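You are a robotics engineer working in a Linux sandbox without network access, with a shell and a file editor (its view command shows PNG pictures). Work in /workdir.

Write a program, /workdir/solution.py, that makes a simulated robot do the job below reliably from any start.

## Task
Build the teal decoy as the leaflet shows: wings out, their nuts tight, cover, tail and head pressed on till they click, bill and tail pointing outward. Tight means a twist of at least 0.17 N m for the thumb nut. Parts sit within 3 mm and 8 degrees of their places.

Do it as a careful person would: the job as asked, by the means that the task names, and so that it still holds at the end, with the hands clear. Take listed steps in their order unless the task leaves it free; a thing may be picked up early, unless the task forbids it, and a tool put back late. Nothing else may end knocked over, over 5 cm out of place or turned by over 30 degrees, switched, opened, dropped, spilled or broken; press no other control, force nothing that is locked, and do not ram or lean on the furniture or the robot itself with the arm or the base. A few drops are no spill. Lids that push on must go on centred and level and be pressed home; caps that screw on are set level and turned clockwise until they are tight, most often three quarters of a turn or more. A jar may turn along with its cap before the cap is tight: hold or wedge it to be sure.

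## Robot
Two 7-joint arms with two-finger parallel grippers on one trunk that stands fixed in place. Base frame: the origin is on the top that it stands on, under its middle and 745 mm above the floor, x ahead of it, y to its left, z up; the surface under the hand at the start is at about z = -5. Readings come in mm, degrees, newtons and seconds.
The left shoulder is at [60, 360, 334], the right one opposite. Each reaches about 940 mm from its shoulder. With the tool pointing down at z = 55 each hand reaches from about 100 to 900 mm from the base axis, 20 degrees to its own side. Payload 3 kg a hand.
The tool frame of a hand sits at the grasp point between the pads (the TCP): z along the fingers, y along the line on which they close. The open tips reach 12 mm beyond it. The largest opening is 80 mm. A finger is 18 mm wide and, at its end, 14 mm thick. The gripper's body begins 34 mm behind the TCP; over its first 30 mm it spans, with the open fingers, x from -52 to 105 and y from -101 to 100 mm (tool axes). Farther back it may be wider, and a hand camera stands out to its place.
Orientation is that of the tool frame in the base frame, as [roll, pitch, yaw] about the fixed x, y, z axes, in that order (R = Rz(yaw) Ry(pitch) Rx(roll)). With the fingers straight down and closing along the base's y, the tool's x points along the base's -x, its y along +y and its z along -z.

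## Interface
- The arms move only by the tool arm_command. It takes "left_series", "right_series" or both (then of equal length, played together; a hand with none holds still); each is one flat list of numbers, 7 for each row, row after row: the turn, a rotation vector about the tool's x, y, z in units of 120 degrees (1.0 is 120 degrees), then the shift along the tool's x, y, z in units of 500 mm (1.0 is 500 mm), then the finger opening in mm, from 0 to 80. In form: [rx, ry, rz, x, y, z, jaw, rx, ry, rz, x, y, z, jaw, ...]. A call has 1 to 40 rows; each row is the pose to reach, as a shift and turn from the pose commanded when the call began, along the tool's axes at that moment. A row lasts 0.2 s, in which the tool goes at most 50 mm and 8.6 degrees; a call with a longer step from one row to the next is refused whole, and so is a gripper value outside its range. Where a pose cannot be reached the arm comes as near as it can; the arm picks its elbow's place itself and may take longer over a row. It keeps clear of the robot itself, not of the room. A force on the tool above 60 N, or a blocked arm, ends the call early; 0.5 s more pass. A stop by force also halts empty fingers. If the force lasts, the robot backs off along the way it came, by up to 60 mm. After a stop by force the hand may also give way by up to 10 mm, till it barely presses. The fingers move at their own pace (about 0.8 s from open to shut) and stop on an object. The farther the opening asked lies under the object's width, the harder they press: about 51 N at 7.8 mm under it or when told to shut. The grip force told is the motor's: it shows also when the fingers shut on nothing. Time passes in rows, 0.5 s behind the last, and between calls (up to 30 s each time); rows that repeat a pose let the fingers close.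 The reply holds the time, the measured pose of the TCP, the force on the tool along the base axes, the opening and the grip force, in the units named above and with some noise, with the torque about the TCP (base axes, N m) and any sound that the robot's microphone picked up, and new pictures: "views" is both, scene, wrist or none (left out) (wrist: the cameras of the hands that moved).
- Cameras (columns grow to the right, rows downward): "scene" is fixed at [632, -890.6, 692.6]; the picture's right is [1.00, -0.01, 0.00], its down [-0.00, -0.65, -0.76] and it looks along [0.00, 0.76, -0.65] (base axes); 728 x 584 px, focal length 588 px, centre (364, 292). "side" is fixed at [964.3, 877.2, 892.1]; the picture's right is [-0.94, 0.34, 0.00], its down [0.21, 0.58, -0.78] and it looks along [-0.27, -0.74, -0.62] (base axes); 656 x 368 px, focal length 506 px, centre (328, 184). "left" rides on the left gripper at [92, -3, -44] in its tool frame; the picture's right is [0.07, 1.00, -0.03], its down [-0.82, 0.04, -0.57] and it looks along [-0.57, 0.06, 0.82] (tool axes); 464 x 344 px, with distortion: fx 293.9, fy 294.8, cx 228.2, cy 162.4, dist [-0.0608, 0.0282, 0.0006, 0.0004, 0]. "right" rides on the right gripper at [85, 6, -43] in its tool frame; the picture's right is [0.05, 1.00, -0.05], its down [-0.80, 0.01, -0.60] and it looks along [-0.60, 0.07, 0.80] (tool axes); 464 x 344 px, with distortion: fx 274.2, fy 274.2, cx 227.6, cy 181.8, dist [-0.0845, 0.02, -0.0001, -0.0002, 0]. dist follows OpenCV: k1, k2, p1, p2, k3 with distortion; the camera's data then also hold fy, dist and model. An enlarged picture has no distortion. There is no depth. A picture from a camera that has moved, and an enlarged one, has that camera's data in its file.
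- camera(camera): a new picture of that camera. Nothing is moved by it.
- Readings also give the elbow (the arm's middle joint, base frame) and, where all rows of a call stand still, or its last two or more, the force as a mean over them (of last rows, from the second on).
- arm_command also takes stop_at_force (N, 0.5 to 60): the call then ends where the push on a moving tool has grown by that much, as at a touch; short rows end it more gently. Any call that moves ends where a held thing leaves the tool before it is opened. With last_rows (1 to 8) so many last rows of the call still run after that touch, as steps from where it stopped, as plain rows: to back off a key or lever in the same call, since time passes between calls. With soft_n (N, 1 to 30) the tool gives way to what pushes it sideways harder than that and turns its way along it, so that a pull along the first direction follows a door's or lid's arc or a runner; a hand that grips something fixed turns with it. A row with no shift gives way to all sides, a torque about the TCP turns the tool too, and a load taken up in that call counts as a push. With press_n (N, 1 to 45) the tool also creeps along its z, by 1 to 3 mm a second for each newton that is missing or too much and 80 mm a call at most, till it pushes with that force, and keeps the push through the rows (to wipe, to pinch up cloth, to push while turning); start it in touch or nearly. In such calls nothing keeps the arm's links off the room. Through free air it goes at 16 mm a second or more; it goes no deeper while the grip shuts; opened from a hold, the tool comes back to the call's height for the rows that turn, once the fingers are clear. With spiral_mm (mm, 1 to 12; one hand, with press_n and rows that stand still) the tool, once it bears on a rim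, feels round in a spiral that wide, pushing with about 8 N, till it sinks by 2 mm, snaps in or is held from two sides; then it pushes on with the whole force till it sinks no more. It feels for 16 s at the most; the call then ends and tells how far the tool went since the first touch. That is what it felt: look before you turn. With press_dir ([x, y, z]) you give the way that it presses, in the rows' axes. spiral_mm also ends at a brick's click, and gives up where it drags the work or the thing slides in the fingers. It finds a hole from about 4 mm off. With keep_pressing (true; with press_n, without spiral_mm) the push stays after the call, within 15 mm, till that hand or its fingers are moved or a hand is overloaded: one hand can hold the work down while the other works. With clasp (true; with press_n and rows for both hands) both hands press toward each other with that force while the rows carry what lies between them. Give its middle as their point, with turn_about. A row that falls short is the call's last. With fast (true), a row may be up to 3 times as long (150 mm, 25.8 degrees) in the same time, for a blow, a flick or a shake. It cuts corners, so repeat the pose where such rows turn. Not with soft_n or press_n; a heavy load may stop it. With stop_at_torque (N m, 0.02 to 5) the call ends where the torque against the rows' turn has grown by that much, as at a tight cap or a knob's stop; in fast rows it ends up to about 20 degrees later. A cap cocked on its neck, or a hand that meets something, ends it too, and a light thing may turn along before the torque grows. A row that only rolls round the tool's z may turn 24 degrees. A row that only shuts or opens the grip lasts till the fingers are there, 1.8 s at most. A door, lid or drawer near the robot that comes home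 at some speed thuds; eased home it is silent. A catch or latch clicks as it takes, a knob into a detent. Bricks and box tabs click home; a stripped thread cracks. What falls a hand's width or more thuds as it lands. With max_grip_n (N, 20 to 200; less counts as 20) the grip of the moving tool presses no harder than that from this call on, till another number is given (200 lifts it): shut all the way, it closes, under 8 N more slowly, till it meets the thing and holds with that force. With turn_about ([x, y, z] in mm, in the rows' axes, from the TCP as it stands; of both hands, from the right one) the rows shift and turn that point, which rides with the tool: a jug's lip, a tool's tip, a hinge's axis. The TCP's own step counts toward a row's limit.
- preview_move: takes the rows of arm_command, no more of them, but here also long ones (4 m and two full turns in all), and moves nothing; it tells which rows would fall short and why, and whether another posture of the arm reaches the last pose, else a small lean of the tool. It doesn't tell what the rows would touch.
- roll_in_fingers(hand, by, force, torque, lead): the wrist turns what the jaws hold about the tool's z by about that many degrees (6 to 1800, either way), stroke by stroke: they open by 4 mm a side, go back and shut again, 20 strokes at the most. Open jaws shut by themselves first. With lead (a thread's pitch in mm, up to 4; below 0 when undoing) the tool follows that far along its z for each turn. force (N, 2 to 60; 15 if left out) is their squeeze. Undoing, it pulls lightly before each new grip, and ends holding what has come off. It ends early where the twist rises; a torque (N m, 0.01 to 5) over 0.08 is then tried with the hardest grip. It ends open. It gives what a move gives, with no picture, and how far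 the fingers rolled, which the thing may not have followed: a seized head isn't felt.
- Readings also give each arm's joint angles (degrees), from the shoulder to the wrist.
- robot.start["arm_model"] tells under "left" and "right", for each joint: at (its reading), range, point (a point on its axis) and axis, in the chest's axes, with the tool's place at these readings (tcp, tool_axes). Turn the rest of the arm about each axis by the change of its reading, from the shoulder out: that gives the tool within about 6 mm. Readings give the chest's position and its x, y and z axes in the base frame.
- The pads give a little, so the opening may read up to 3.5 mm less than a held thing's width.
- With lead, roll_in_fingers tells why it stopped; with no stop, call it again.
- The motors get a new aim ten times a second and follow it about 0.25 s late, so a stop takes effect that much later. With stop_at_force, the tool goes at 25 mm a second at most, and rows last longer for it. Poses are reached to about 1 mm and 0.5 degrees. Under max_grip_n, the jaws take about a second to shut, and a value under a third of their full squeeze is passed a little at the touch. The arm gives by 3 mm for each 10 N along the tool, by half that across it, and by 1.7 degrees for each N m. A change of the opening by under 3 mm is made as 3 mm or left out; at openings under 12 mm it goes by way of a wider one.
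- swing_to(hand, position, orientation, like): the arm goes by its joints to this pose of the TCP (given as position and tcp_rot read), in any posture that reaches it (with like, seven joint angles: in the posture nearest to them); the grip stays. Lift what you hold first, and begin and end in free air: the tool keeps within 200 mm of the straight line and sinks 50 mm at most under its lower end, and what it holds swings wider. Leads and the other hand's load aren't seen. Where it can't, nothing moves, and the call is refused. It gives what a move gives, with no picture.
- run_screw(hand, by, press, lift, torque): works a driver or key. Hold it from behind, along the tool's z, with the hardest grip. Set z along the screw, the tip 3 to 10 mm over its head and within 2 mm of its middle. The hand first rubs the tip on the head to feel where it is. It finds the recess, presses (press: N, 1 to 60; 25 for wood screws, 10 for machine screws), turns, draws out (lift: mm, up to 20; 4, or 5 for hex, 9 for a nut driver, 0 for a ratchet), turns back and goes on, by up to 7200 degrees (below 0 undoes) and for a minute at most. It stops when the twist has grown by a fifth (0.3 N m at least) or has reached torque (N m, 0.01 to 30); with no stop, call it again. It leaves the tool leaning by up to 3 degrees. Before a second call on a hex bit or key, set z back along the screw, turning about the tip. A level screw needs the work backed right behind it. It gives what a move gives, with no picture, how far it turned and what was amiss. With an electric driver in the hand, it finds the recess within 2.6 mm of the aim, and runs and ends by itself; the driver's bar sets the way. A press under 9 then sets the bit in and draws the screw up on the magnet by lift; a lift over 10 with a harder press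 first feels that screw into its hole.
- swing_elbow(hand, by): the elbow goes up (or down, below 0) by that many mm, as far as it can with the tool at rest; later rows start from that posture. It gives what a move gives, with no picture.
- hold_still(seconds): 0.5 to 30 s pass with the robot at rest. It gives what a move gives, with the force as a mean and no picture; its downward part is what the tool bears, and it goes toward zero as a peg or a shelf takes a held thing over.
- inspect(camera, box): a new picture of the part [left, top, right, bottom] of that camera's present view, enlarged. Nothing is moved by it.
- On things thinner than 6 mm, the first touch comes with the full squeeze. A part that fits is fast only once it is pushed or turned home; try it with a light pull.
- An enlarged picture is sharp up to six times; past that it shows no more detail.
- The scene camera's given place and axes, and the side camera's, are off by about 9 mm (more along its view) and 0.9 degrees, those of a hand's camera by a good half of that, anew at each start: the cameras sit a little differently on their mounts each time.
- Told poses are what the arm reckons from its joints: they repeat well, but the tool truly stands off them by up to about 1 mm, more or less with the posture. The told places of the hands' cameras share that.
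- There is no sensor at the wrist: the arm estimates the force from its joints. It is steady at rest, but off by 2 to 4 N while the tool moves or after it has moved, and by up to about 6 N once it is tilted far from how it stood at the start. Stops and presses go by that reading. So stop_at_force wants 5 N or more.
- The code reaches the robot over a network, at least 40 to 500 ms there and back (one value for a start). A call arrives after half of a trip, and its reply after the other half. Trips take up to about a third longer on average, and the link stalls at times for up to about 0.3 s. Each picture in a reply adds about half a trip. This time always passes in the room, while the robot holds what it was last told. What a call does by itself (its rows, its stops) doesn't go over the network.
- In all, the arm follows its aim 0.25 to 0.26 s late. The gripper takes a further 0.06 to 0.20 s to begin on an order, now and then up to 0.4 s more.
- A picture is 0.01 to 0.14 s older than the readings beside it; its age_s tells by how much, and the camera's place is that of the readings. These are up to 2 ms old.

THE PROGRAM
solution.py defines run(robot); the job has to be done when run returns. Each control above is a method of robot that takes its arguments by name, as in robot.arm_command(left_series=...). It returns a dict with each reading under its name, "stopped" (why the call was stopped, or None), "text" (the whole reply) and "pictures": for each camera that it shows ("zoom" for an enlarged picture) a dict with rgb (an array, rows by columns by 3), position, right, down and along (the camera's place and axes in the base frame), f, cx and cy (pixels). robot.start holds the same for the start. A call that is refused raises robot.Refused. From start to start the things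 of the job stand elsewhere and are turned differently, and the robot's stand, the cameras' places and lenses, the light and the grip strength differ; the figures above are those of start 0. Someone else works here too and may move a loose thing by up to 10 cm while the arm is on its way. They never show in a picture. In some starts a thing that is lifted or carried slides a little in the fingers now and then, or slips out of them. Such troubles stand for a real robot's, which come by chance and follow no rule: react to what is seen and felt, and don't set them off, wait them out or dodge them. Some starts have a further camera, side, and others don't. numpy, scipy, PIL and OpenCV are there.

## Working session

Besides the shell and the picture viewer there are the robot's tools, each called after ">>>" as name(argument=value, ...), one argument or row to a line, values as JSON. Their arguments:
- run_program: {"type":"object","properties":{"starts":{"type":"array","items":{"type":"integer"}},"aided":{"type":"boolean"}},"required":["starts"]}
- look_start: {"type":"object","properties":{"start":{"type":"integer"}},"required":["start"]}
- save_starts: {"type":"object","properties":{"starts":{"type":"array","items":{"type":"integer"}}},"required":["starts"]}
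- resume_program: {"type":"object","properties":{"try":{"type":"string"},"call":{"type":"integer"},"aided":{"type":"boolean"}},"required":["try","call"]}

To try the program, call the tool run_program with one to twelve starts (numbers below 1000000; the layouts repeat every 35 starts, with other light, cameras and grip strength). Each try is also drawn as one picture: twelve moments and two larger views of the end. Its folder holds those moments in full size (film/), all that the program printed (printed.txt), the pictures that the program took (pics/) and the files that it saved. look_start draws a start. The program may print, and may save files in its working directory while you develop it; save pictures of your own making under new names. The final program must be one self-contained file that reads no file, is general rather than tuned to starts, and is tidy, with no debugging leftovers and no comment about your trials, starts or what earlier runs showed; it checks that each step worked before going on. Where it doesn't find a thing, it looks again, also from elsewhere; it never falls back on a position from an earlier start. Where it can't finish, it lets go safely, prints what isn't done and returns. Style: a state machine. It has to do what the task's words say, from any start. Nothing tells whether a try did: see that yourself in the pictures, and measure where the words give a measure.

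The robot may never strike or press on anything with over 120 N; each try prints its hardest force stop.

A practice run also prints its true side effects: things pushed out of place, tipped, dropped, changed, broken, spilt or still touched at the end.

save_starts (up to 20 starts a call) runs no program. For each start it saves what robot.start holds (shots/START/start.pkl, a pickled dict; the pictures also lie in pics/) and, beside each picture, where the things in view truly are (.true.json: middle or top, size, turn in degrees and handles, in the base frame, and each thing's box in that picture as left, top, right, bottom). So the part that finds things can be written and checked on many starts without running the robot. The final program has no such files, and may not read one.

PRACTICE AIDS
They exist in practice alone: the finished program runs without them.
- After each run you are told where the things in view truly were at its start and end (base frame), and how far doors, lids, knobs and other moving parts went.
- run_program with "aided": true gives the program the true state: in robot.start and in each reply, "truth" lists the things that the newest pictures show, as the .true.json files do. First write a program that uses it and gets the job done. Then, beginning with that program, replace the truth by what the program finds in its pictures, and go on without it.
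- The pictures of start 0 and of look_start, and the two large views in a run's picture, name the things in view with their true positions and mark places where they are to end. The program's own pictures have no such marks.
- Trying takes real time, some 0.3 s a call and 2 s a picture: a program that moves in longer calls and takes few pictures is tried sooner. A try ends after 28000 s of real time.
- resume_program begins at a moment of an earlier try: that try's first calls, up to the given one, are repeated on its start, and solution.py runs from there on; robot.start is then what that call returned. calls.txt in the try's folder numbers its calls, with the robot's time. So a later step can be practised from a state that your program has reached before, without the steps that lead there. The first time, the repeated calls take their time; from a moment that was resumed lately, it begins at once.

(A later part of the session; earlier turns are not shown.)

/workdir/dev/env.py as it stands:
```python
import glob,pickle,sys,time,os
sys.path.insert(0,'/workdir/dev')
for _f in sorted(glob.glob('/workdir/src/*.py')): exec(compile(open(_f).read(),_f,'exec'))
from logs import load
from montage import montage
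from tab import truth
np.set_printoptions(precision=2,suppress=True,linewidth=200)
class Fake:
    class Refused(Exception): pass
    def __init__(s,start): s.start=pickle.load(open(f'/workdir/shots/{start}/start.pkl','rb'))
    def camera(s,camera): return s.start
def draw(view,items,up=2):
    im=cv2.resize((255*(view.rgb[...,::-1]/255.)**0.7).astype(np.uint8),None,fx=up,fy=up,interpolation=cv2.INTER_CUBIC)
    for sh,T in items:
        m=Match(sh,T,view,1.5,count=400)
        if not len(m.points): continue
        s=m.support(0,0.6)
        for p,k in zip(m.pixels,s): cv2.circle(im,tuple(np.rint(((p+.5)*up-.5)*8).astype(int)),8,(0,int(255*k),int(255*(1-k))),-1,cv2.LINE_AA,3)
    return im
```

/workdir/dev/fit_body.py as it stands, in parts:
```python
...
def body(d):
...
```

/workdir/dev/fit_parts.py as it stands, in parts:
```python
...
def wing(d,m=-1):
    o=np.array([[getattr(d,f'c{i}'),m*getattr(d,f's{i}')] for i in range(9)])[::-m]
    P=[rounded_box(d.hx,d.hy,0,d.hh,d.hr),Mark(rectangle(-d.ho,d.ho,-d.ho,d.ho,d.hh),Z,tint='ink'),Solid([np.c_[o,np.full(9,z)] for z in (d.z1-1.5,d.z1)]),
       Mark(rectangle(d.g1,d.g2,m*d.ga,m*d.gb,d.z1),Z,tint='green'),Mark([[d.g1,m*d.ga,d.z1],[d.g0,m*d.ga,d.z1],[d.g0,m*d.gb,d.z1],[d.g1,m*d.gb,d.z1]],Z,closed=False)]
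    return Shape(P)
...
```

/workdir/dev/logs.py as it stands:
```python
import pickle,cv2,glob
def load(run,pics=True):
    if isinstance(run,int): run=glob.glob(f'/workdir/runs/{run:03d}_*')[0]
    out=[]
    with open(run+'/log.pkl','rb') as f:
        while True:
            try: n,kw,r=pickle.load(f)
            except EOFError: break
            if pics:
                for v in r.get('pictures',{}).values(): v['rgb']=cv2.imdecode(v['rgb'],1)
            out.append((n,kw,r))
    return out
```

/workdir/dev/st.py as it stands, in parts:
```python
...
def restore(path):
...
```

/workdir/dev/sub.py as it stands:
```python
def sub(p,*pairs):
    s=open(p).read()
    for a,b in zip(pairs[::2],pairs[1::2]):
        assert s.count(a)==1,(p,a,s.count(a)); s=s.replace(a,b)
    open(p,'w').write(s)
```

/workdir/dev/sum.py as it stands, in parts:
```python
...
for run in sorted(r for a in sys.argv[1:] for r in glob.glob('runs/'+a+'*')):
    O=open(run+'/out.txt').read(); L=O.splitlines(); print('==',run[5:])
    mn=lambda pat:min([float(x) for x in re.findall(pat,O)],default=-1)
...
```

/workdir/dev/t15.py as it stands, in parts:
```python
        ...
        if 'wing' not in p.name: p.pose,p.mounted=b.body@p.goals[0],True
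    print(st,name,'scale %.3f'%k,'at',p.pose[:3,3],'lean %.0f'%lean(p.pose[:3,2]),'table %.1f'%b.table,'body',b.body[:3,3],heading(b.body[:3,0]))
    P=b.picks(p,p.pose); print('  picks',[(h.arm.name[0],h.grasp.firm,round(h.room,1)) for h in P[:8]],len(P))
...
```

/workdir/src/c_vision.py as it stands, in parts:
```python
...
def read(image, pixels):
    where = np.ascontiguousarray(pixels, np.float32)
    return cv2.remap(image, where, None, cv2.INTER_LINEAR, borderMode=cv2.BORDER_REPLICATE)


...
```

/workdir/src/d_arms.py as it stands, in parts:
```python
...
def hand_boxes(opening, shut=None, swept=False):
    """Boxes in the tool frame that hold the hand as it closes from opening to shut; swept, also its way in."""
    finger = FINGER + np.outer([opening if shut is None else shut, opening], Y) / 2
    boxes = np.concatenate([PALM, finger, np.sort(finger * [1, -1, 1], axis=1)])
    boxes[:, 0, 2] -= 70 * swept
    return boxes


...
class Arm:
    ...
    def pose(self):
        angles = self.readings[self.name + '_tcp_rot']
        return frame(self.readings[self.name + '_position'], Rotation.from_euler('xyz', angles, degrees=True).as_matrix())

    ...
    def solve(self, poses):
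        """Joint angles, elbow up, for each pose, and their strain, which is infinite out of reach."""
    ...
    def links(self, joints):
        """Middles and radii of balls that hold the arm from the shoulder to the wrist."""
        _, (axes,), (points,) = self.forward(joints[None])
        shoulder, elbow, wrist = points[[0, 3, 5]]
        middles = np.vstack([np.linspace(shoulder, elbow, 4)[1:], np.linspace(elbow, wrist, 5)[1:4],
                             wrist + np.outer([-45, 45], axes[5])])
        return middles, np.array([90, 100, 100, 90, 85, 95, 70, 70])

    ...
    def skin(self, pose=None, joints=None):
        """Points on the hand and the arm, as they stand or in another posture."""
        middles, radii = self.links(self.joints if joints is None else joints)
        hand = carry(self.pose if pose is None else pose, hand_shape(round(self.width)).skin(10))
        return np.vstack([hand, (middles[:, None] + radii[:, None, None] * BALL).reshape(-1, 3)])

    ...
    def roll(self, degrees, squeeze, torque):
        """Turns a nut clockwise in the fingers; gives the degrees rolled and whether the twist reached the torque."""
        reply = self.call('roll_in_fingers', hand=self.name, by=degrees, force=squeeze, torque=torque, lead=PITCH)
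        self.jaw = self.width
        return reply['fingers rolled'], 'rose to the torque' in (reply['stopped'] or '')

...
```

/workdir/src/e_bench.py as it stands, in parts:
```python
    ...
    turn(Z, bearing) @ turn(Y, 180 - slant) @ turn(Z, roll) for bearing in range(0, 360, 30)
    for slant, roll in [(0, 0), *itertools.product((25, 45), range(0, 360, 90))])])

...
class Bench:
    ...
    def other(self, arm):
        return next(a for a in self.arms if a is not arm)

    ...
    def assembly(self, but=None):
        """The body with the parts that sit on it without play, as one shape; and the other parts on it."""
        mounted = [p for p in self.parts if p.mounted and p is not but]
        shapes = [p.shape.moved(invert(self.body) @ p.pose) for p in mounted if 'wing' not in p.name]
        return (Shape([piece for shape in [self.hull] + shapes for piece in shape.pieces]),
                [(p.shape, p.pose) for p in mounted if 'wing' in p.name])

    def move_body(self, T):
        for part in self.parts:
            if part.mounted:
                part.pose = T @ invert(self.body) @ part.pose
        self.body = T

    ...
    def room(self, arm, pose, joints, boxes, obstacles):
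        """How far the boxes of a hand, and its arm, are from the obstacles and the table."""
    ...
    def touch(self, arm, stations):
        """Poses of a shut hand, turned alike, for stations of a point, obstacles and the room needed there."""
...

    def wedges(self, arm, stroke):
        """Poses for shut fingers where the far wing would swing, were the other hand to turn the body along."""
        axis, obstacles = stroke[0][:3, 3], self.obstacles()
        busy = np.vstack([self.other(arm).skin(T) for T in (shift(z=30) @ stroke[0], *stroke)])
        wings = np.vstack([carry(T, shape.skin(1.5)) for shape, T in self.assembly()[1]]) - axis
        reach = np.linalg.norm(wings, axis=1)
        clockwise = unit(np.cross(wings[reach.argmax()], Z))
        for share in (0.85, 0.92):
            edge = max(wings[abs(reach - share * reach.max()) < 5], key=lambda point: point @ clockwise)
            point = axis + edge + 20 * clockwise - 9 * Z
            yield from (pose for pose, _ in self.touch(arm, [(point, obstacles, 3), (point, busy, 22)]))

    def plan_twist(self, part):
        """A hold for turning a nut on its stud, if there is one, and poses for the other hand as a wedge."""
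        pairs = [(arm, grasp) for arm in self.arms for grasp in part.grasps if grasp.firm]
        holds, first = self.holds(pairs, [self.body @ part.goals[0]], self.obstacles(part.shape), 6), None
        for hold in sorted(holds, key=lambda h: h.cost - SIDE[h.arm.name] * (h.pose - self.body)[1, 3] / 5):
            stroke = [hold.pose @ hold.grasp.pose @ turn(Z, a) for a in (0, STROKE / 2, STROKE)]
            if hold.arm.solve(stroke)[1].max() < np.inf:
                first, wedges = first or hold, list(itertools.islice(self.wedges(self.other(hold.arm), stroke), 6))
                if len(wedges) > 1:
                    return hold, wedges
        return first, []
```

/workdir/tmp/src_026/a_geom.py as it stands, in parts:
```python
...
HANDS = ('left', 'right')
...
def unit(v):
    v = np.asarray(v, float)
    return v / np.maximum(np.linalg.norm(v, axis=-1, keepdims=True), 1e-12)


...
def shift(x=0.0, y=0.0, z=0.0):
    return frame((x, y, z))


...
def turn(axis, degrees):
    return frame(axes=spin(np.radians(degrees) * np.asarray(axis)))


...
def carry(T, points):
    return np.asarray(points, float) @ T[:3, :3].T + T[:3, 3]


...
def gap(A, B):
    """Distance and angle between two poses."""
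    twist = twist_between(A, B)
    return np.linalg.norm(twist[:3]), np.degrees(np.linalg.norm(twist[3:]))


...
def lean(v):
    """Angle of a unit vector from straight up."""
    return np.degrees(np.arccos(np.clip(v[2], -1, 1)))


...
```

```bash
cd /workdir && cat > dev/t42.py <<'E'
from st import *
import re
for run in sorted(glob.glob('runs/02[4-9]_*'))+sorted(glob.glob('runs/03*')):
    txt=open(run+'/out.txt').read()
    st=sorted(glob.glob(run+'/state_*.pkl'))
    if not st: continue
    try: job,b,L=restore(st[0])
    except Exception as e: print(run,e); continue
    L=[l for l in L if l[0]!='refused']
    for k,(n,kw,r) in enumerate(L):
        if n=='roll_in_fingers' and kw['force']>50:
            b.arms[0].readings.update(L[k-2][2])
            arm=b.arms[HANDS.index(kw['hand'])]; o=b.other(arm)
            m1,r1=arm.links(arm.joints); m2,r2=o.links(o.joints)
            D=cdist(m1,m2)-r1[:,None]-r2
            mj=arm.solve([arm.pose])[0][0]
            print(run[5:],arm.name[0],arm.pose[:3,3].round(),o.pose[:3,3].round(),'lean %.0f'%lean(-o.pose[:3,2]),'room %.0f'%b.room(o,o.pose,o.joints,hand_boxes(0),arm.skin()),
              'model %.0f'%b.room(o,o.pose,o.solve([o.pose])[0][0],hand_boxes(0),arm.skin(arm.pose,mj)),'links %.0f'%D.min(),np.unravel_index(D.argmin(),D.shape)[0],np.unravel_index(D.argmin(),D.shape)[1])
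E
python3 dev/t42.py
```

```text
024_start42 l [581.  18. 129.] [ 624. -185.   70.] lean 0 room 40 model 40 links 98 6 7
024_start42 r [609. -64. 130.] [603. 142.  71.] lean 0 room 40 model 40 links 87 7 6
024_start44 r [456.  -1. 134.] [483. 206.  76.] lean 0 room 40 model 40 links 95 7 6
024_start44 l [456.  87. 135.] [ 400. -113.   76.] lean 0 room 40 model 40 links 113 6 7
024_start53 l [434.  77. 122.] [636.  27.  71.] lean 45 room 27 model 27 links 173 6 5
024_start53 r [519.  72. 123.] [352. 175.  72.] lean 25 room 32 model 14 links 32 7 6
024_start61 l [486.  72. 126.] [687.  61.  75.] lean 45 room 28 model 28 links 151 6 5
024_start61 r [566.  75. 126.] [374. 125.  68.] lean 0 room 14 model 0 links 94 7 7
025_start45 r [674.  93. 127.] [539. 240.  74.] lean 25 room 40 model 30 links 52 7 6
025_start45 l [606. 144. 126.] [730. -19.  75.] lean 25 room 40 model 40 links 123 6 7
025_start45 l [605. 144. 127.] [731. -19.  76.] lean 25 room 40 model 40 links 119 6 7
025_start51 l [541. 101. 126.] [ 538. -112.   67.] lean 0 room 40 model 40 links 114 6 7
025_start51 l [542. 103. 127.] [ 523. -110.   67.] lean 0 room 40 model 40 links 113 6 7
025_start51 r [544.  11. 126.] [598. 215.  67.] lean 0 room 40 model 40 links 88 7 6
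025_start51 r [544.  11. 126.] [602. 212.  67.] lean 0 room 40 model 40 links 91 7 6
025_start56 l [618.  53. 124.] [816.  14.  72.] lean 45 room 28 model 23 links 125 6 5
025_start56 r [702.  46. 124.] [508. 109.  65.] lean 0 room 7 model 0 links 91 7 6
025_start58 r [565. -43. 123.] [659. 138.  70.] lean 25 room 40 model 40 links 145 7 6
025_start58 l [592.  37. 123.] [ 477. -125.   65.] lean 0 room 40 model 40 links 111 6 7
025_start60 r [543.  -6. 135.] [547. 208.  76.] lean 0 room 40 model 40 links 101 7 6
025_start60 l [534.  83. 134.] [ 503. -128.   76.] lean 0 room 40 model 40 links 113 6 7
025_start62 l [609.  35. 124.] [ 622. -172.   67.] lean 0 room 35 model 35 links 96 6 7
025_start62 r [628. -52. 125.] [638. 153.  66.] lean 0 room 40 model 40 links 89 7 6
025_start67 l [658.  59. 122.] [515. -85.  68.] lean 0 room 40 model 28 links 98 6 7
025_start67 r [607. -13. 125.] [762. 121.  71.] lean 25 room 40 model 40 links 107 7 5
026_start46 r [ 573. -109.  127.] [623.  87.  69.] lean 0 room 40 model 40 links 82 7 6
026_start46 r [ 573. -109.  128.] [629.  86.  69.] lean 0 room 40 model 40 links 83 7 6
026_start46 r [ 573. -108.  127.] [635.  84.  69.] lean 0 room 40 model 40 links 85 7 6
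026_start46 l [590. -26. 126.] [ 499. -205.   69.] lean 0 room 40 model 40 links 99 6 7
026_start50 r [566.  -2. 128.] [673. 168.  76.] lean 25 room 40 model 40 links 132 7 5
026_start50 l [599.  72. 130.] [473. -78.  70.] lean 0 room 40 model 39 links 100 6 7
026_start52 l [596.  55. 134.] [ 562. -154.   77.] lean 0 room 40 model 40 links 106 6 7
026_start52 r [594. -38. 135.] [658. 164.  75.] lean 0 room 40 model 40 links 95 7 6
026_start70 r [578. -37. 127.] [395.  51.  68.] lean 0 room 25 model 12 links 103 7 7
026_start70 l [496. -11. 125.] [ 667. -125.   72.] lean 25 room 40 model 40 links 144 6 5
026_start71 l [584.  18. 130.] [ 572. -187.   75.] lean 0 room 40 model 40 links 109 6 7
026_start71 r [593. -69. 132.] [647. 129.  74.] lean 0 room 40 model 40 links 90 7 6
026_start80 r [673.  90. 128.] [536. 238.  70.] lean 0 room 40 model 40 links 89 7 6
026_start80 l [606. 145. 126.] [721. -21.  71.] lean 0 room 32 model 27 links 81 6 7
027_start59 r [603. -58. 128.] [662. 135.  72.] lean 0 room 40 model 40 links 79 7 6
027_start59 l [618.  26. 129.] [ 532. -154.   70.] lean 0 room 40 model 40 links 98 6 7
027_start63 l [523.  37. 126.] [ 420. -135.   70.] lean 0 room 40 model 40 links 114 6 7
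027_start63 r [490. -44. 128.] [614. 113.  75.] lean 25 room 40 model 40 links 125 7 5
027_start64 r [500. -59. 122.] [515. 139.  63.] lean 0 room 40 model 40 links 87 7 6
027_start64 l [492.  22. 123.] [ 450. -171.   64.] lean 0 room 40 model 40 links 112 6 7
027_start66 l [519.  21. 128.] [ 350. -123.  148.] lean 19 room 0 model 0 links 52 6 7
027_start66 r [520.  22. 130.] [528. 226.  71.] lean 0 room 40 model 40 links 97 7 6
027_start66 l [509. 108. 126.] [473. -92.  68.] lean 0 room 40 model 40 links 114 6 7
027_start68 r [567.  -9. 126.] [526. 192.  69.] lean 0 room 40 model 40 links 95 7 6
027_start68 l [537.  72. 124.] [ 555. -131.   67.] lean 0 room 40 model 40 links 104 6 7
027_start69 r [601.  12. 120.] [569. 217.  66.] lean 0 room 40 model 40 links 106 7 6
027_start69 l [574.  97. 124.] [ 578. -108.   65.] lean 0 room 40 model 40 links 114 6 7
```

```bash
cd /workdir && cat src/a_geom.py; cat dev/build.py
```

```text
"""Builds the teal decoy: electronics, cover, wings, thumb nuts, tail and head, in the leaflet's order.

Every part is found by fitting its shape to the edges in the hand cameras' pictures.  A state machine
takes each part through locate, pick, (turn over), align, seat and check.  Lengths are in mm, angles in
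degrees unless said otherwise, and poses are 4 x 4 matrices in the base frame.
"""
import collections
import enum
import functools
import itertools

import cv2
import numpy as np
from scipy.optimize import least_squares
from scipy.spatial import cKDTree
from scipy.spatial.distance import cdist
from scipy.spatial.transform import Rotation

HANDS = ('left', 'right')
SIDE = {'left': 1, 'right': -1}
X, Y, Z = np.eye(3)


# ---------------------------------------------------------------- poses

def unit(v):
    v = np.asarray(v, float)
    return v / np.maximum(np.linalg.norm(v, axis=-1, keepdims=True), 1e-12)


def frame(position=(0, 0, 0), axes=None):
    T = np.eye(4)
    T[:3, 3] = position
    if axes is not None:
        T[:3, :3] = axes
    return T


def shift(x=0.0, y=0.0, z=0.0):
    return frame((x, y, z))


def spin(radians):
    return cv2.Rodrigues(np.asarray(radians, float))[0]


def turn(axis, degrees):
    return frame(axes=spin(np.radians(degrees) * np.asarray(axis)))


def invert(T):
    return frame(-T[:3, :3].T @ T[:3, 3], T[:3, :3].T)


def carry(T, points):
    return np.asarray(points, float) @ T[:3, :3].T + T[:3, 3]


def rotvec(R):
    return Rotation.from_matrix(R[:3, :3]).as_rotvec()


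def nudge(T, twist):
    """Shifts a pose and turns it (radians) about its own origin, both along the base axes."""
    return frame(T[:3, 3] + twist[:3], spin(twist[3:]) @ T[:3, :3])


def twist_between(A, B):
    return np.r_[B[:3, 3] - A[:3, 3], rotvec(B[:3, :3] @ A[:3, :3].T)]


def gap(A, B):
    """Distance and angle between two poses."""
    twist = twist_between(A, B)
    return np.linalg.norm(twist[:3]), np.degrees(np.linalg.norm(twist[3:]))


def heading(v):
    return np.degrees(np.arctan2(v[1], v[0]))


def lean(v):
    """Angle of a unit vector from straight up."""
    return np.degrees(np.arccos(np.clip(v[2], -1, 1)))


def wrap(degrees, period=360):
    return (degrees + period / 2) % period - period / 2


def spread(xy, z, tilt, yaw):
    """Standard deviations of a twist."""
    return np.r_[xy, xy, z, np.radians([tilt, tilt, yaw])]


# ---------------------------------------------------------------- shapes

SOFT = 0.1   # weight of a rounded edge, whose place in a picture depends on the light
# For each tint, the mix of red, green and blue that it has more of than what lies around it.
CONTRAST = {'black': (-1, 0, 0.65), 'ink': (-1, -1, -1), 'red': (0.7, -1, 0), 'blue': (-1, 0, 0.7),
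            'green': (-1, 0.7, 0), 'label': (0, 1, 0)}


class Solid:
    """A convex solid lofted through rings that run counter-clockwise, seen from the last one."""

    def __init__(self, rings, tint=None, soft_rings=(), soft_ribs=(), weight=1.0, seamless=()):
        self.rings, self.tint, self.weight = np.asarray(rings, float), tint, weight
        self.soft, self.seamless = (list(soft_rings), list(soft_ribs)), list(seamless)
        V = self.rings
        W = np.roll(V, -1, 1)
        side = unit(np.cross(W[1:] - V[:-1], V[1:] - W[:-1]))
        cap = np.broadcast_to(unit(np.cross(V, W).sum((0, 1))), V[:1].shape)
        faces = np.concatenate([-cap, side, cap])
        hoops = np.stack([V, W, faces[:-1], faces[1:]], 2)
        hoops[self.seamless, :, 1] = V[self.seamless]
        ribs = np.stack([V[:-1], V[1:], np.roll(side, 1, 1), side], 2)
        creases = [((e[:, :, 2] * e[:, :, 3]).sum(-1) < 0.8).astype(float) for e in (hoops, ribs)]
        creases[0][self.soft[0]] = SOFT
        creases[1][:, self.soft[1]] = SOFT
        self.edges = np.concatenate([hoops.reshape(-1, 4, 3), ribs.reshape(-1, 4, 3)])
        self.creases = np.concatenate([c.ravel() for c in creases])
        self.outward = np.zeros((len(self.edges), 3))
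        self.normals = np.vstack([side.reshape(-1, 3), -cap[0, :1], cap[0, :1]])
        corners = V.reshape(-1, 3)
        self.offsets = (corners @ self.normals.T).max(0)
        self.middle = (corners.min(0) + corners.max(0)) / 2
        self.radius = np.linalg.norm(corners - self.middle, axis=1).max()

    def moved(self, T):
        return Solid(carry(T, self.rings), self.tint, *self.soft, self.weight, self.seamless)

    def hides(self, points, eye, margin=-0.12):
        """Which of the points lie in or behind the solid, grown by the margin."""
        rays = unit(eye - points)
        hidden = np.zeros(len(points), bool)
        near = np.linalg.norm(np.cross(self.middle - points, rays), axis=1) < self.radius + 2 * abs(margin)
        room = self.offsets + margin - points[near] @ self.normals.T
        rate = rays[near] @ self.normals.T + 1e-12
        steps = room / rate
        hidden[near] = np.where(rate < 0, steps, 0).max(1) < np.where(rate > 0, steps, 1e9).min(1)
        return hidden

    def skin(self, spacing):
        """Points spread over the surface."""
        V = np.concatenate([self.rings, self.rings[:, :1]], 1)
        bottom, top = (np.broadcast_to(self.rings[k].mean(0), V[:1].shape) for k in (0, -1))
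        V = np.concatenate([bottom, V, top])
        for _ in range(2):
            counts = np.ceil(np.linalg.norm(np.diff(V, axis=0), axis=2).max(1) / (0.6 * spacing))
            V = np.concatenate([np.linspace(a, b, int(n) + 1) for a, b, n in zip(V, V[1:], counts)])
            V = V.transpose(1, 0, 2)
        points = V.reshape(-1, 3)
        points = points[np.argsort(-np.linalg.norm(points - self.middle, axis=1))]
        return points[np.unique(np.floor(points / spacing), axis=0, return_index=True)[1]]


class Mark:
    """A printed line or the lip of a hole, seen from the side that its normal points to."""

    def __init__(self, points, normal, closed=True, weight=1.0, tint=None):
        self.points, self.normal = np.asarray(points, float), unit(normal)
        self.closed, self.weight, self.tint = closed, weight, tint
        a, b = self.points, np.roll(self.points, -1, 0)
        n = np.broadcast_to(self.normal, a.shape)
        self.edges = np.stack([a, b, n, n], 1)[:None if closed else -1]
        self.creases = np.ones(len(self.edges))
        outward = np.cross(b - a, n)
        self.outward = (outward * np.sign((outward * (a - a.mean(0))).sum()))[:len(self.edges)] * closed

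    def moved(self, T):
        return Mark(carry(T, self.points), self.normal @ T[:3, :3].T, self.closed, self.weight, self.tint)


class Shape:
    """A thing made of solids and marks."""

    def __init__(self, pieces):
        self.pieces = pieces
        self.solids = [p for p in pieces if isinstance(p, Solid)]
        self.edges = np.concatenate([p.edges for p in pieces])
        self.creases = np.concatenate([p.creases for p in pieces])
        self.weights = np.concatenate([np.full(len(p.edges), p.weight) for p in pieces])
        self.outward = np.concatenate([p.outward for p in pieces])
        self.contrast = np.concatenate([np.tile(CONTRAST.get(p.tint, (0, 0, 0)), (len(p.edges), 1)) for p in pieces])
        self.pale = all(s.tint == 'grey' for s in self.solids)
        self.corners = np.concatenate([s.rings.reshape(-1, 3) for s in self.solids])
        self.low, self.high = self.corners.min(0), self.corners.max(0)
        self.middle = (self.low + self.high) / 2
        self.radius = np.linalg.norm(self.corners - self.middle, axis=1).max()
        self.skins = {}

    def moved(self, T):
        return Shape([p.moved(T) for p in self.pieces])

    def scaled(self, factor):
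        return self.moved(np.diag([factor, factor, factor, 1]))

    def skin(self, spacing=4.0):
        if spacing not in self.skins:
            self.skins[spacing] = np.concatenate([s.skin(spacing) for s in self.solids])
        return self.skins[spacing]

    def hides(self, points, eye, margin=-0.12):
        return np.any([s.hides(points, eye, margin) for s in self.solids], axis=0)

    def outline(self, eye, count):
        """Samples of the edges seen from the eye: edge numbers, fractions along them, weights, ways out."""
        a, b, n0, n1 = self.edges.transpose(1, 0, 2)
        sight = unit(eye - (a + b) / 2)
        f0, f1 = (n0 * sight).sum(1), (n1 * sight).sum(1)
        weights = self.weights * np.where(f0 * f1 < 0, 1, self.creases * (np.minimum(f0, f1) > 0.12))
        lengths = np.linalg.norm(np.cross(b - a, sight), axis=1) * weights ** 0.25
        ends = np.cumsum(lengths)
        along = (np.arange(count) + 0.5) / count * ends[-1]
        index = np.searchsorted(ends, along)
        fraction = 1 - (ends[index] - along) / lengths[index]
        seen = ~self.hides(self.on_edges(index, fraction), eye)
        outward = self.outward + (f0 * f1 < 0)[:, None] * (n0 * abs(f1)[:, None] + n1 * abs(f0)[:, None])
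        return index[seen], fraction[seen], weights[index[seen]], outward[index[seen]]

    def on_edges(self, index, fraction):
        a, b = self.edges[index, 0], self.edges[index, 1]
        return a + fraction[:, None] * (b - a)


def circle(radius, z=0.0, sides=32):
    a = np.arange(sides) * 2 * np.pi / sides
    return np.c_[radius * np.cos(a), radius * np.sin(a), np.full(sides, z)]


def rectangle(x0, x1, y0, y1, z=0.0):
    return np.array([[x0, y0, z], [x1, y0, z], [x1, y1, z], [x0, y1, z]], float)


def block(x0, x1, y0, y1, z0, z1, tint=None, weight=1.0):
    return Solid([rectangle(x0, x1, y0, y1, z) for z in (z0, z1)], tint, weight=weight)


def lathe(profile, tint=None, weight=1.0, seamless=()):
    return Solid([circle(r, z) for r, z in profile], tint, weight=weight, seamless=seamless)


def ellipsoid(radii, tint=None, weight=1.0):
    rings = np.array([circle(np.cos(a), np.sin(a), 28) for a in np.radians(np.linspace(-84, 84, 15))])
    return Solid(rings * radii, tint, weight=weight)


def rounded_box(dx, dy, z0, z1, r, tint=None, flat_foot=False, weight=1.0):
    a = np.radians(np.arange(4)[:, None] * 90 + np.linspace(0, 90, 5)).ravel()
    hubs = np.repeat([[1, 1], [-1, 1], [-1, -1], [1, -1]], 5, 0) * [dx / 2 - r, dy / 2 - r]
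    arc = np.radians([0, 22.5, 45, 67.5, 88])
    foot = [(r, z0)] if flat_foot else [(r * np.cos(e), z0 + r - r * np.sin(e)) for e in arc[::-1]]
    profile = foot + [(r * np.cos(e), z1 - r + r * np.sin(e)) for e in arc]
    rings = [np.c_[hubs + w * np.c_[np.cos(a), np.sin(a)], np.full(20, z)] for w, z in profile]
    return Solid(rings, tint, [-3] if flat_foot else [2, -3], [2, 7, 12, 17], weight)
import glob,sys,base64,zlib
s=''.join(open(f).read() for f in sorted(glob.glob('/workdir/src/*.py')))
A=sys.argv[1:]
if not A: s=''.join(l for l in s.splitlines(True) if not l.rstrip().endswith('# DEV'))
else:
    st=[a for a in A if a.endswith('.pkl')]
    s+='\n\nimport pickle, base64, zlib\n_RESUME = '+('pickle.loads(zlib.decompress(base64.b64decode(%r)))'%base64.b64encode(zlib.compress(open(st[0],'rb').read())) if st else 'None')+'\n'
    for f in A:
        if f not in st: s+='\n\n'+open(f'/workdir/dev/{f}.py').read()
compile(s,'solution.py','exec')
open('/workdir/solution.py','w').write(s); print(len(s.splitlines()),'lines')
```

```bash
cd /workdir && cp -r src tmp/src_027 && cat > tmp/e1.py <<'E'
import sys; sys.path.insert(0,'dev')
from sub import sub
s=open('src/e_bench.py').read()
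a=s.index('    def wedges('); b=s.index('    def plan_twist(')
s=s[:a]+'''    def wedges(self, arm, stroke):
        """Poses for shut fingers where a wing or the hull would swing, were the other hand to turn the body along."""
        other, obstacles, stroke = self.other(arm), self.obstacles(), [*stroke, shift(z=30) @ stroke[0]]
        busy = np.vstack([other.skin(T, joints) for T, joints in zip(stroke, other.solve(stroke)[0])])
        wings = sorted(self.assembly()[1], key=lambda wing: -gap(wing[1], stroke[0])[0])
        for (shape, T), inside in itertools.product([*wings, (self.hull, self.body)], (35, 22)):
            corners = carry(T, shape.girth())
            sides = np.roll(corners, -1, 0) - corners
            rim = np.linspace(corners, corners + sides, 12)
            swing = np.cross(rim - stroke[0][:3, 3], Z)
            reach, lever = np.linalg.norm(swing, axis=2), (swing * unit(np.cross(sides, Z))).sum(2)
            k = np.unravel_index(np.argmax(lever * (abs(reach.max() - inside - reach) < 3)), lever.shape)
            point = rim[k] + 18 * swing[k] / lever[k] - 9 * Z
            yield from (pose for pose, _ in self.touch(arm, [(point, obstacles, 3), (point, busy, 18)]))

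'''+s[b:]
open('src/e_bench.py','w').write(s)
sub('src/a_geom.py','''    def hides(self, points, eye, margin=-0.12):
        return np.any(''','''    def girth(self):
        """The widest ring of all its solids."""
        return max((ring for s in self.solids for ring in s.rings), key=lambda ring: np.ptp(ring, axis=0).sum())

    def hides(self, points, eye, margin=-0.12):
        return np.any(''')
E
python3 tmp/e1.py; cat > dev/t43.py <<'E'
from st import *
job,b,L=restore('runs/027_start66/state_535.pkl')
for p in b.parts[8:]: p.pose=None
b.fixtures=job.leaflet
for x,y in ((480,0),(480,80),(560,-60),(660,0),(650,110)):
    row=[]; t0=time.time()
    for yaw in range(0,180,20):
        b.move_body(shift(x,y,b.body[2,3])@turn(Z,yaw))
        for p in b.parts[6:8]:
            h,W=b.plan_twist(p)
            if not h: row.append('NONE'); continue
            if not W: row.append(h.arm.name[0]+'--'); continue
            d=W[0][:3,3]-h.pose[:3,3]
            row.append(h.arm.name[0]+('H' if d[2]<-30 else 'F' if np.linalg.norm(d[:2])>170 else 'N')+'%d'%(lean(-W[0][:3,2])/10))
    print(x,y,' '.join(row),'%.0f s'%(time.time()-t0),flush=True)
E
python3 dev/t43.py
```

```text
480 0 lF0 rF0 lF0 rF0 lF0 rF2 lF2 rF0 lF4 rF2 rF4 r-- rF2 rN4 rF2 lF0 rF0 lF0 145 s
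480 80 lF0 rF0 lF0 rF2 lF0 rF2 lF2 rF4 lF2 rF2 rF4 r-- rF2 rN4 rF2 lF0 rF0 lF0 130 s
560 -60 lF0 rF0 lF0 rF0 lF2 rF0 lF2 rF0 rN4 rF2 rN2 rF2 rF2 lF2 rF2 lF0 rF0 lF0 14 s
660 0 lF0 rF0 lF0 rF0 lF0 rF0 lF2 rF0 rN4 rF2 rN2 rF2 rF2 lF4 rF2 lF0 rF0 lF0 18 s
650 110 lF0 rF0 lF0 rF0 lF0 rF0 lF2 rF0 rN4 rF2 r-- rF4 rF2 lF4 rF2 lF2 rF2 lF0 78 s
```

```bash
cd /workdir && cat > tmp/e2.py <<'E'
import sys; sys.path.insert(0,'dev')
from sub import sub
sub('src/e_bench.py','itertools.product((25, 45), range(0, 360, 90))','itertools.product((25, 45, 65), range(0, 360, 90))',
'''busy = np.vstack([other.skin(T, joints) for T, joints in zip(stroke, other.solve(stroke)[0])])''','''busy = np.vstack([other.skin(T, joints)[::3] for T, joints in zip(stroke, other.solve(stroke)[0])])''',
'''yield from (pose for pose, _ in self.touch(arm, [(point, obstacles, 3), (point, busy, 18)]))''','''yield from (pose for pose, _ in self.touch(arm, [(point, busy, 18), (point, obstacles, 3)]))''')
E
python3 tmp/e2.py; sed -i 's/range(0,180,20)/range(50,131,10)/; s/((480,0),(480,80),(560,-60),(660,0),(650,110))/((460,0),(480,80),(560,-60),(560,40),(660,0),(650,110))/' dev/t43.py; python3 dev/t43.py
```

```text
460 0 lF2 rF2 lF2 rF2 lF2 rF2 lF4 rF2 rF4 rH4 rF4 lN6 rF2 rN4 rF2 rN6 rF2 rN4 119 s
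480 80 lF0 rF2 lF2 rF4 lF2 rF2 lF2 rF2 rF4 rF4 rF4 lN6 rF4 rH4 rF2 rN6 rF2 lF2 97 s
560 -60 lF2 rF0 lF2 rF0 lF2 rF2 rN6 rF2 rN6 rF2 rN2 rF4 rF2 lF4 rF2 lF2 rF2 lF0 15 s
560 40 lF2 rF0 lF2 rF0 lF2 rF0 rN6 rF2 rN6 rF2 rN6 rF4 rF2 lF4 rF2 lF2 rF2 lF2 12 s
660 0 lF2 rF0 lF2 rF0 lF2 rF2 rN6 rF2 rN6 rF2 rN2 rF2 rN6 lF2 rF2 lF4 rF2 lF2 18 s
650 110 lF0 rF0 lF2 rF0 lF2 rF0 rN6 rF2 rN6 rF2 rN6 rF4 rN2 lF2 rF2 lF4 rF2 lF4 16 s
```

```bash
cd /workdir; for r in 020 021 022 023 024 025 026; do python3 dev/sum.py $r 2>/dev/null| grep "==\|tighten"; done | awk '/==/{h=$2;next}{print h,$0}' | grep -v "wedged True rose \['[0-9]\.0\|wedged True rose \['1[0-9]\.0"; sed -n '/^SCREW right nut/,/^EXAMINE left nut/p' runs/026_start46/out.txt | cut -c1-200; cat dev/t21.py
```

```text
020_start14    tighten  right nut  #285 t=876 wedged True NOT [] body turned 0.0
020_start14    tighten  right nut  #336 t=1050 wedged True NOT [] body turned -2.9
020_start14    tighten  right nut  #373 t=1131 wedged True NOT [] body turned -2.5
020_start14    tighten  right nut  #405 t=1185 wedged True NOT [] body turned -2.8
020_start14    tighten  left nut  #466 t=1462 wedged True NOT [] body turned 0.0
020_start14    tighten  left nut  #502 t=1555 wedged True NOT [] body turned -1.0
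020_start14    tighten  left nut  #534 t=1608 wedged True NOT [] body turned 0.0
020_start14    tighten  left nut  #585 t=1747 wedged True NOT [] body turned 0.0
020_start22    tighten  right nut  #329 t=1072 wedged True NOT [] body turned -3.7
020_start22    tighten  right nut  #363 t=1140 wedged True NOT [] body turned -1.4
020_start22    tighten  left nut  #473 t=1563 wedged True NOT [] body turned -1.6
020_start22    tighten  left nut  #506 t=1624 wedged True NOT [] body turned 0.0
020_start22    tighten  left nut  #558 t=1787 wedged True NOT [] body turned -2.8
020_start7    tighten  right nut  #268 t=881 wedged True NOT [] body turned 0.0
020_start7    tighten  right nut  #320 t=1047 wedged True NOT [] body turned -1.5
020_start7    tighten  right nut  #352 t=1105 wedged True NOT [] body turned -0.5
020_start7    tighten  left nut  #402 t=1381 wedged True NOT [] body turned 0.0
020_start7    tighten  left nut  #450 t=1524 wedged False NOT [] body turned 0.0
020_start7    tighten  left nut  #478 t=1570 wedged False NOT [] body turned 0.0
020_start7    tighten  left nut  #510 t=1672 wedged False NOT [] body turned -0.0
022_start5    tighten  right nut  #250 t=864 wedged True NOT ['45.0'] body turned 0.0
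022_start5    tighten  left nut  #309 t=1241 wedged True NOT ['45.0'] body turned 0.0
022_start5    tighten  left nut  #327 t=1321 wedged True rose ['33.0'] body turned -1.1
023_start44    tighten  right nut  #244 t=927 wedged True rose ['21.0'] body turned 0.2
024_start61    tighten  right nut  #250 t=809 wedged True rose ['27.0'] body turned -6.0
025_start45    tighten  right nut  #313 t=937 wedged True rose ['22.0'] body turned -0.0
025_start45    tighten  left nut  #354 t=1184 wedged True NOT ['45.0'] body turned 0.0
025_start51    tighten  right nut  #309 t=1095 wedged True NOT ['45.0'] body turned 0.0
025_start51    tighten  left nut  #371 t=1492 wedged True NOT ['45.0'] body turned 0.0
025_start51    tighten  left nut  #388 t=1553 wedged True rose ['26.0'] body turned -0.9
025_start56    tighten  right nut  #255 t=793 wedged True rose ['20.0'] body turned -4.0
025_start58    tighten  right nut  #336 t=1025 wedged True rose ['34.0'] body turned -0.7
025_start58    tighten  left nut  #378 t=1320 wedged True rose ['24.0'] body turned -0.4
026_start46    tighten  right nut  #355 t=1127 wedged True NOT ['45.0'] body turned 0.0
026_start46    tighten  right nut  #372 t=1199 wedged True NOT ['45.0'] body turned 0.0
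SCREW right nut  #345 t=951
      [346 roll_in_fingers] fingers rolled: 720.0 | strokes: 5
   turns 3.3 [-1.21 -0.66  3.7 ]
      [348 roll_in_fingers] fingers rolled: 720.0 | strokes: 5
   turns 1.3 [-0.81 -2.06  1.7 ]
      [350 roll_in_fingers] fingers rolled: 631.0 | strokes: 6 | stopped: the twist at the wrist rose to the torque asked for
   turns -0.5 [-3.01 -3.76  0.2 ]
CHECK right nut  #351 t=1117
   body merit 0.57 [-1.16 -3.84 -0.27  0.    0.01 -2.51]
   body merit 0.65 [ 0.94 -0.28 -0.02  0.    0.   -0.12]
   check 0.80 [ 0.24 -0.   -0.38 -0.12 -0.36  0.2 ]
TIGHTEN right nut  #355 t=1127
   wedged True
      [361 roll_in_fingers] fingers rolled: 45.0 | strokes: 2
SCREW right nut  #364 t=1169
      [367 roll_in_fingers] fingers rolled: 21.0 | strokes: 2 | stopped: the twist at the wrist rose to the torque asked for
   turns 0.4 [-0.66  0.28 -0.44]
CHECK right nut  #368 t=1190
   body merit 0.66 [ 0.41 -0.04 -0.21  0.    0.01 -1.49]
   body merit 0.63 [ 1.12  0.76  0.27 -0.    0.   -0.13]
   check 0.78 [ 0.2   0.02 -0.34  0.01 -0.58  0.07]
TIGHTEN right nut  #372 t=1199
   wedged True
      [378 roll_in_fingers] fingers rolled: 45.0 | strokes: 2
SCREW right nut  #381 t=1241
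      [384 roll_in_fingers] fingers rolled: 0.0 | strokes: 2 | stopped: the twist at the wrist rose to the torque asked for
   turns 0.4 [-1.16  0.18  0.59]
CHECK right nut  #385 t=1260
   body merit 0.63 [ 0.22 -0.5  -0.1   0.    0.01 -1.88]
   body merit 0.57 [ 0.98  0.45  0.01 -0.02 -0.01 -0.09]
   check 0.77 [ 0.15 -0.03 -0.32 -0.06 -0.24 -0.06]
TIGHTEN right nut  #389 t=1270
   wedged True
      [395 roll_in_fingers] fingers rolled: 0.0 | strokes: 2 | stopped: the twist at the wrist rose to the torque asked for
CHECK right nut  #398 t=1309
   body merit 0.64 [ 0.85 -0.16 -0.05  0.    0.01 -1.48]
   body merit 0.59 [ 0.45  0.5   0.17 -0.01 -0.01 -0.05]
   check 0.78 [ 0.09  0.01 -0.32 -0.   -0.21  0.03]
CHOOSE right nut  #402 t=1318
EXAMINE left nut  #402 t=1318
import sys,glob,os,re; sys.path.insert(0,'dev')
from logs import load
import numpy as np
def nut(r,h):
    if 'truth' not in r: return ''
    P=np.array(r[h+'_position']); B=[t for t in r['truth'] if 'body' in t['name']]; N=[t for t in r['truth'] if 'nut' in t['name']]
    if not B or not N: return ''
    t=min(N,key=lambda t:np.linalg.norm(P-t['centre']))
    return 'nutz %.0f yaw %d body %d'%(t['centre'][2]-B[0]['centre'][2],(t['yaw']-B[0]['yaw'])%360,B[0]['yaw'])
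for run in sys.argv[1:]:
  for run in sorted(glob.glob('runs/'+run+'*')):
    if not os.path.exists(run+'/log.pkl'): continue
    L=[l for l in load(run,False) if l[0]!='refused']
    for k,(n,kw,r) in enumerate(L):
        if n=='roll_in_fingers':
            h=kw['hand']; p=next(l[2] for l in L[k-1::-1] if h+'_position' in l[2])
            extra={a:b for a,b in r.items() if not a.startswith(('left','right','chest','truth','text','pictures','time'))}
            print(run[5:],k,h[0],{a:round(b,2) for a,b in kw.items() if a!='hand'},'|',nut(p,h),'->',nut(r,h),'tq',r[h+'_wrist_torque'][2],'dt %.0f'%(r['time_s']-p['time_s']),list(extra.values()))
```

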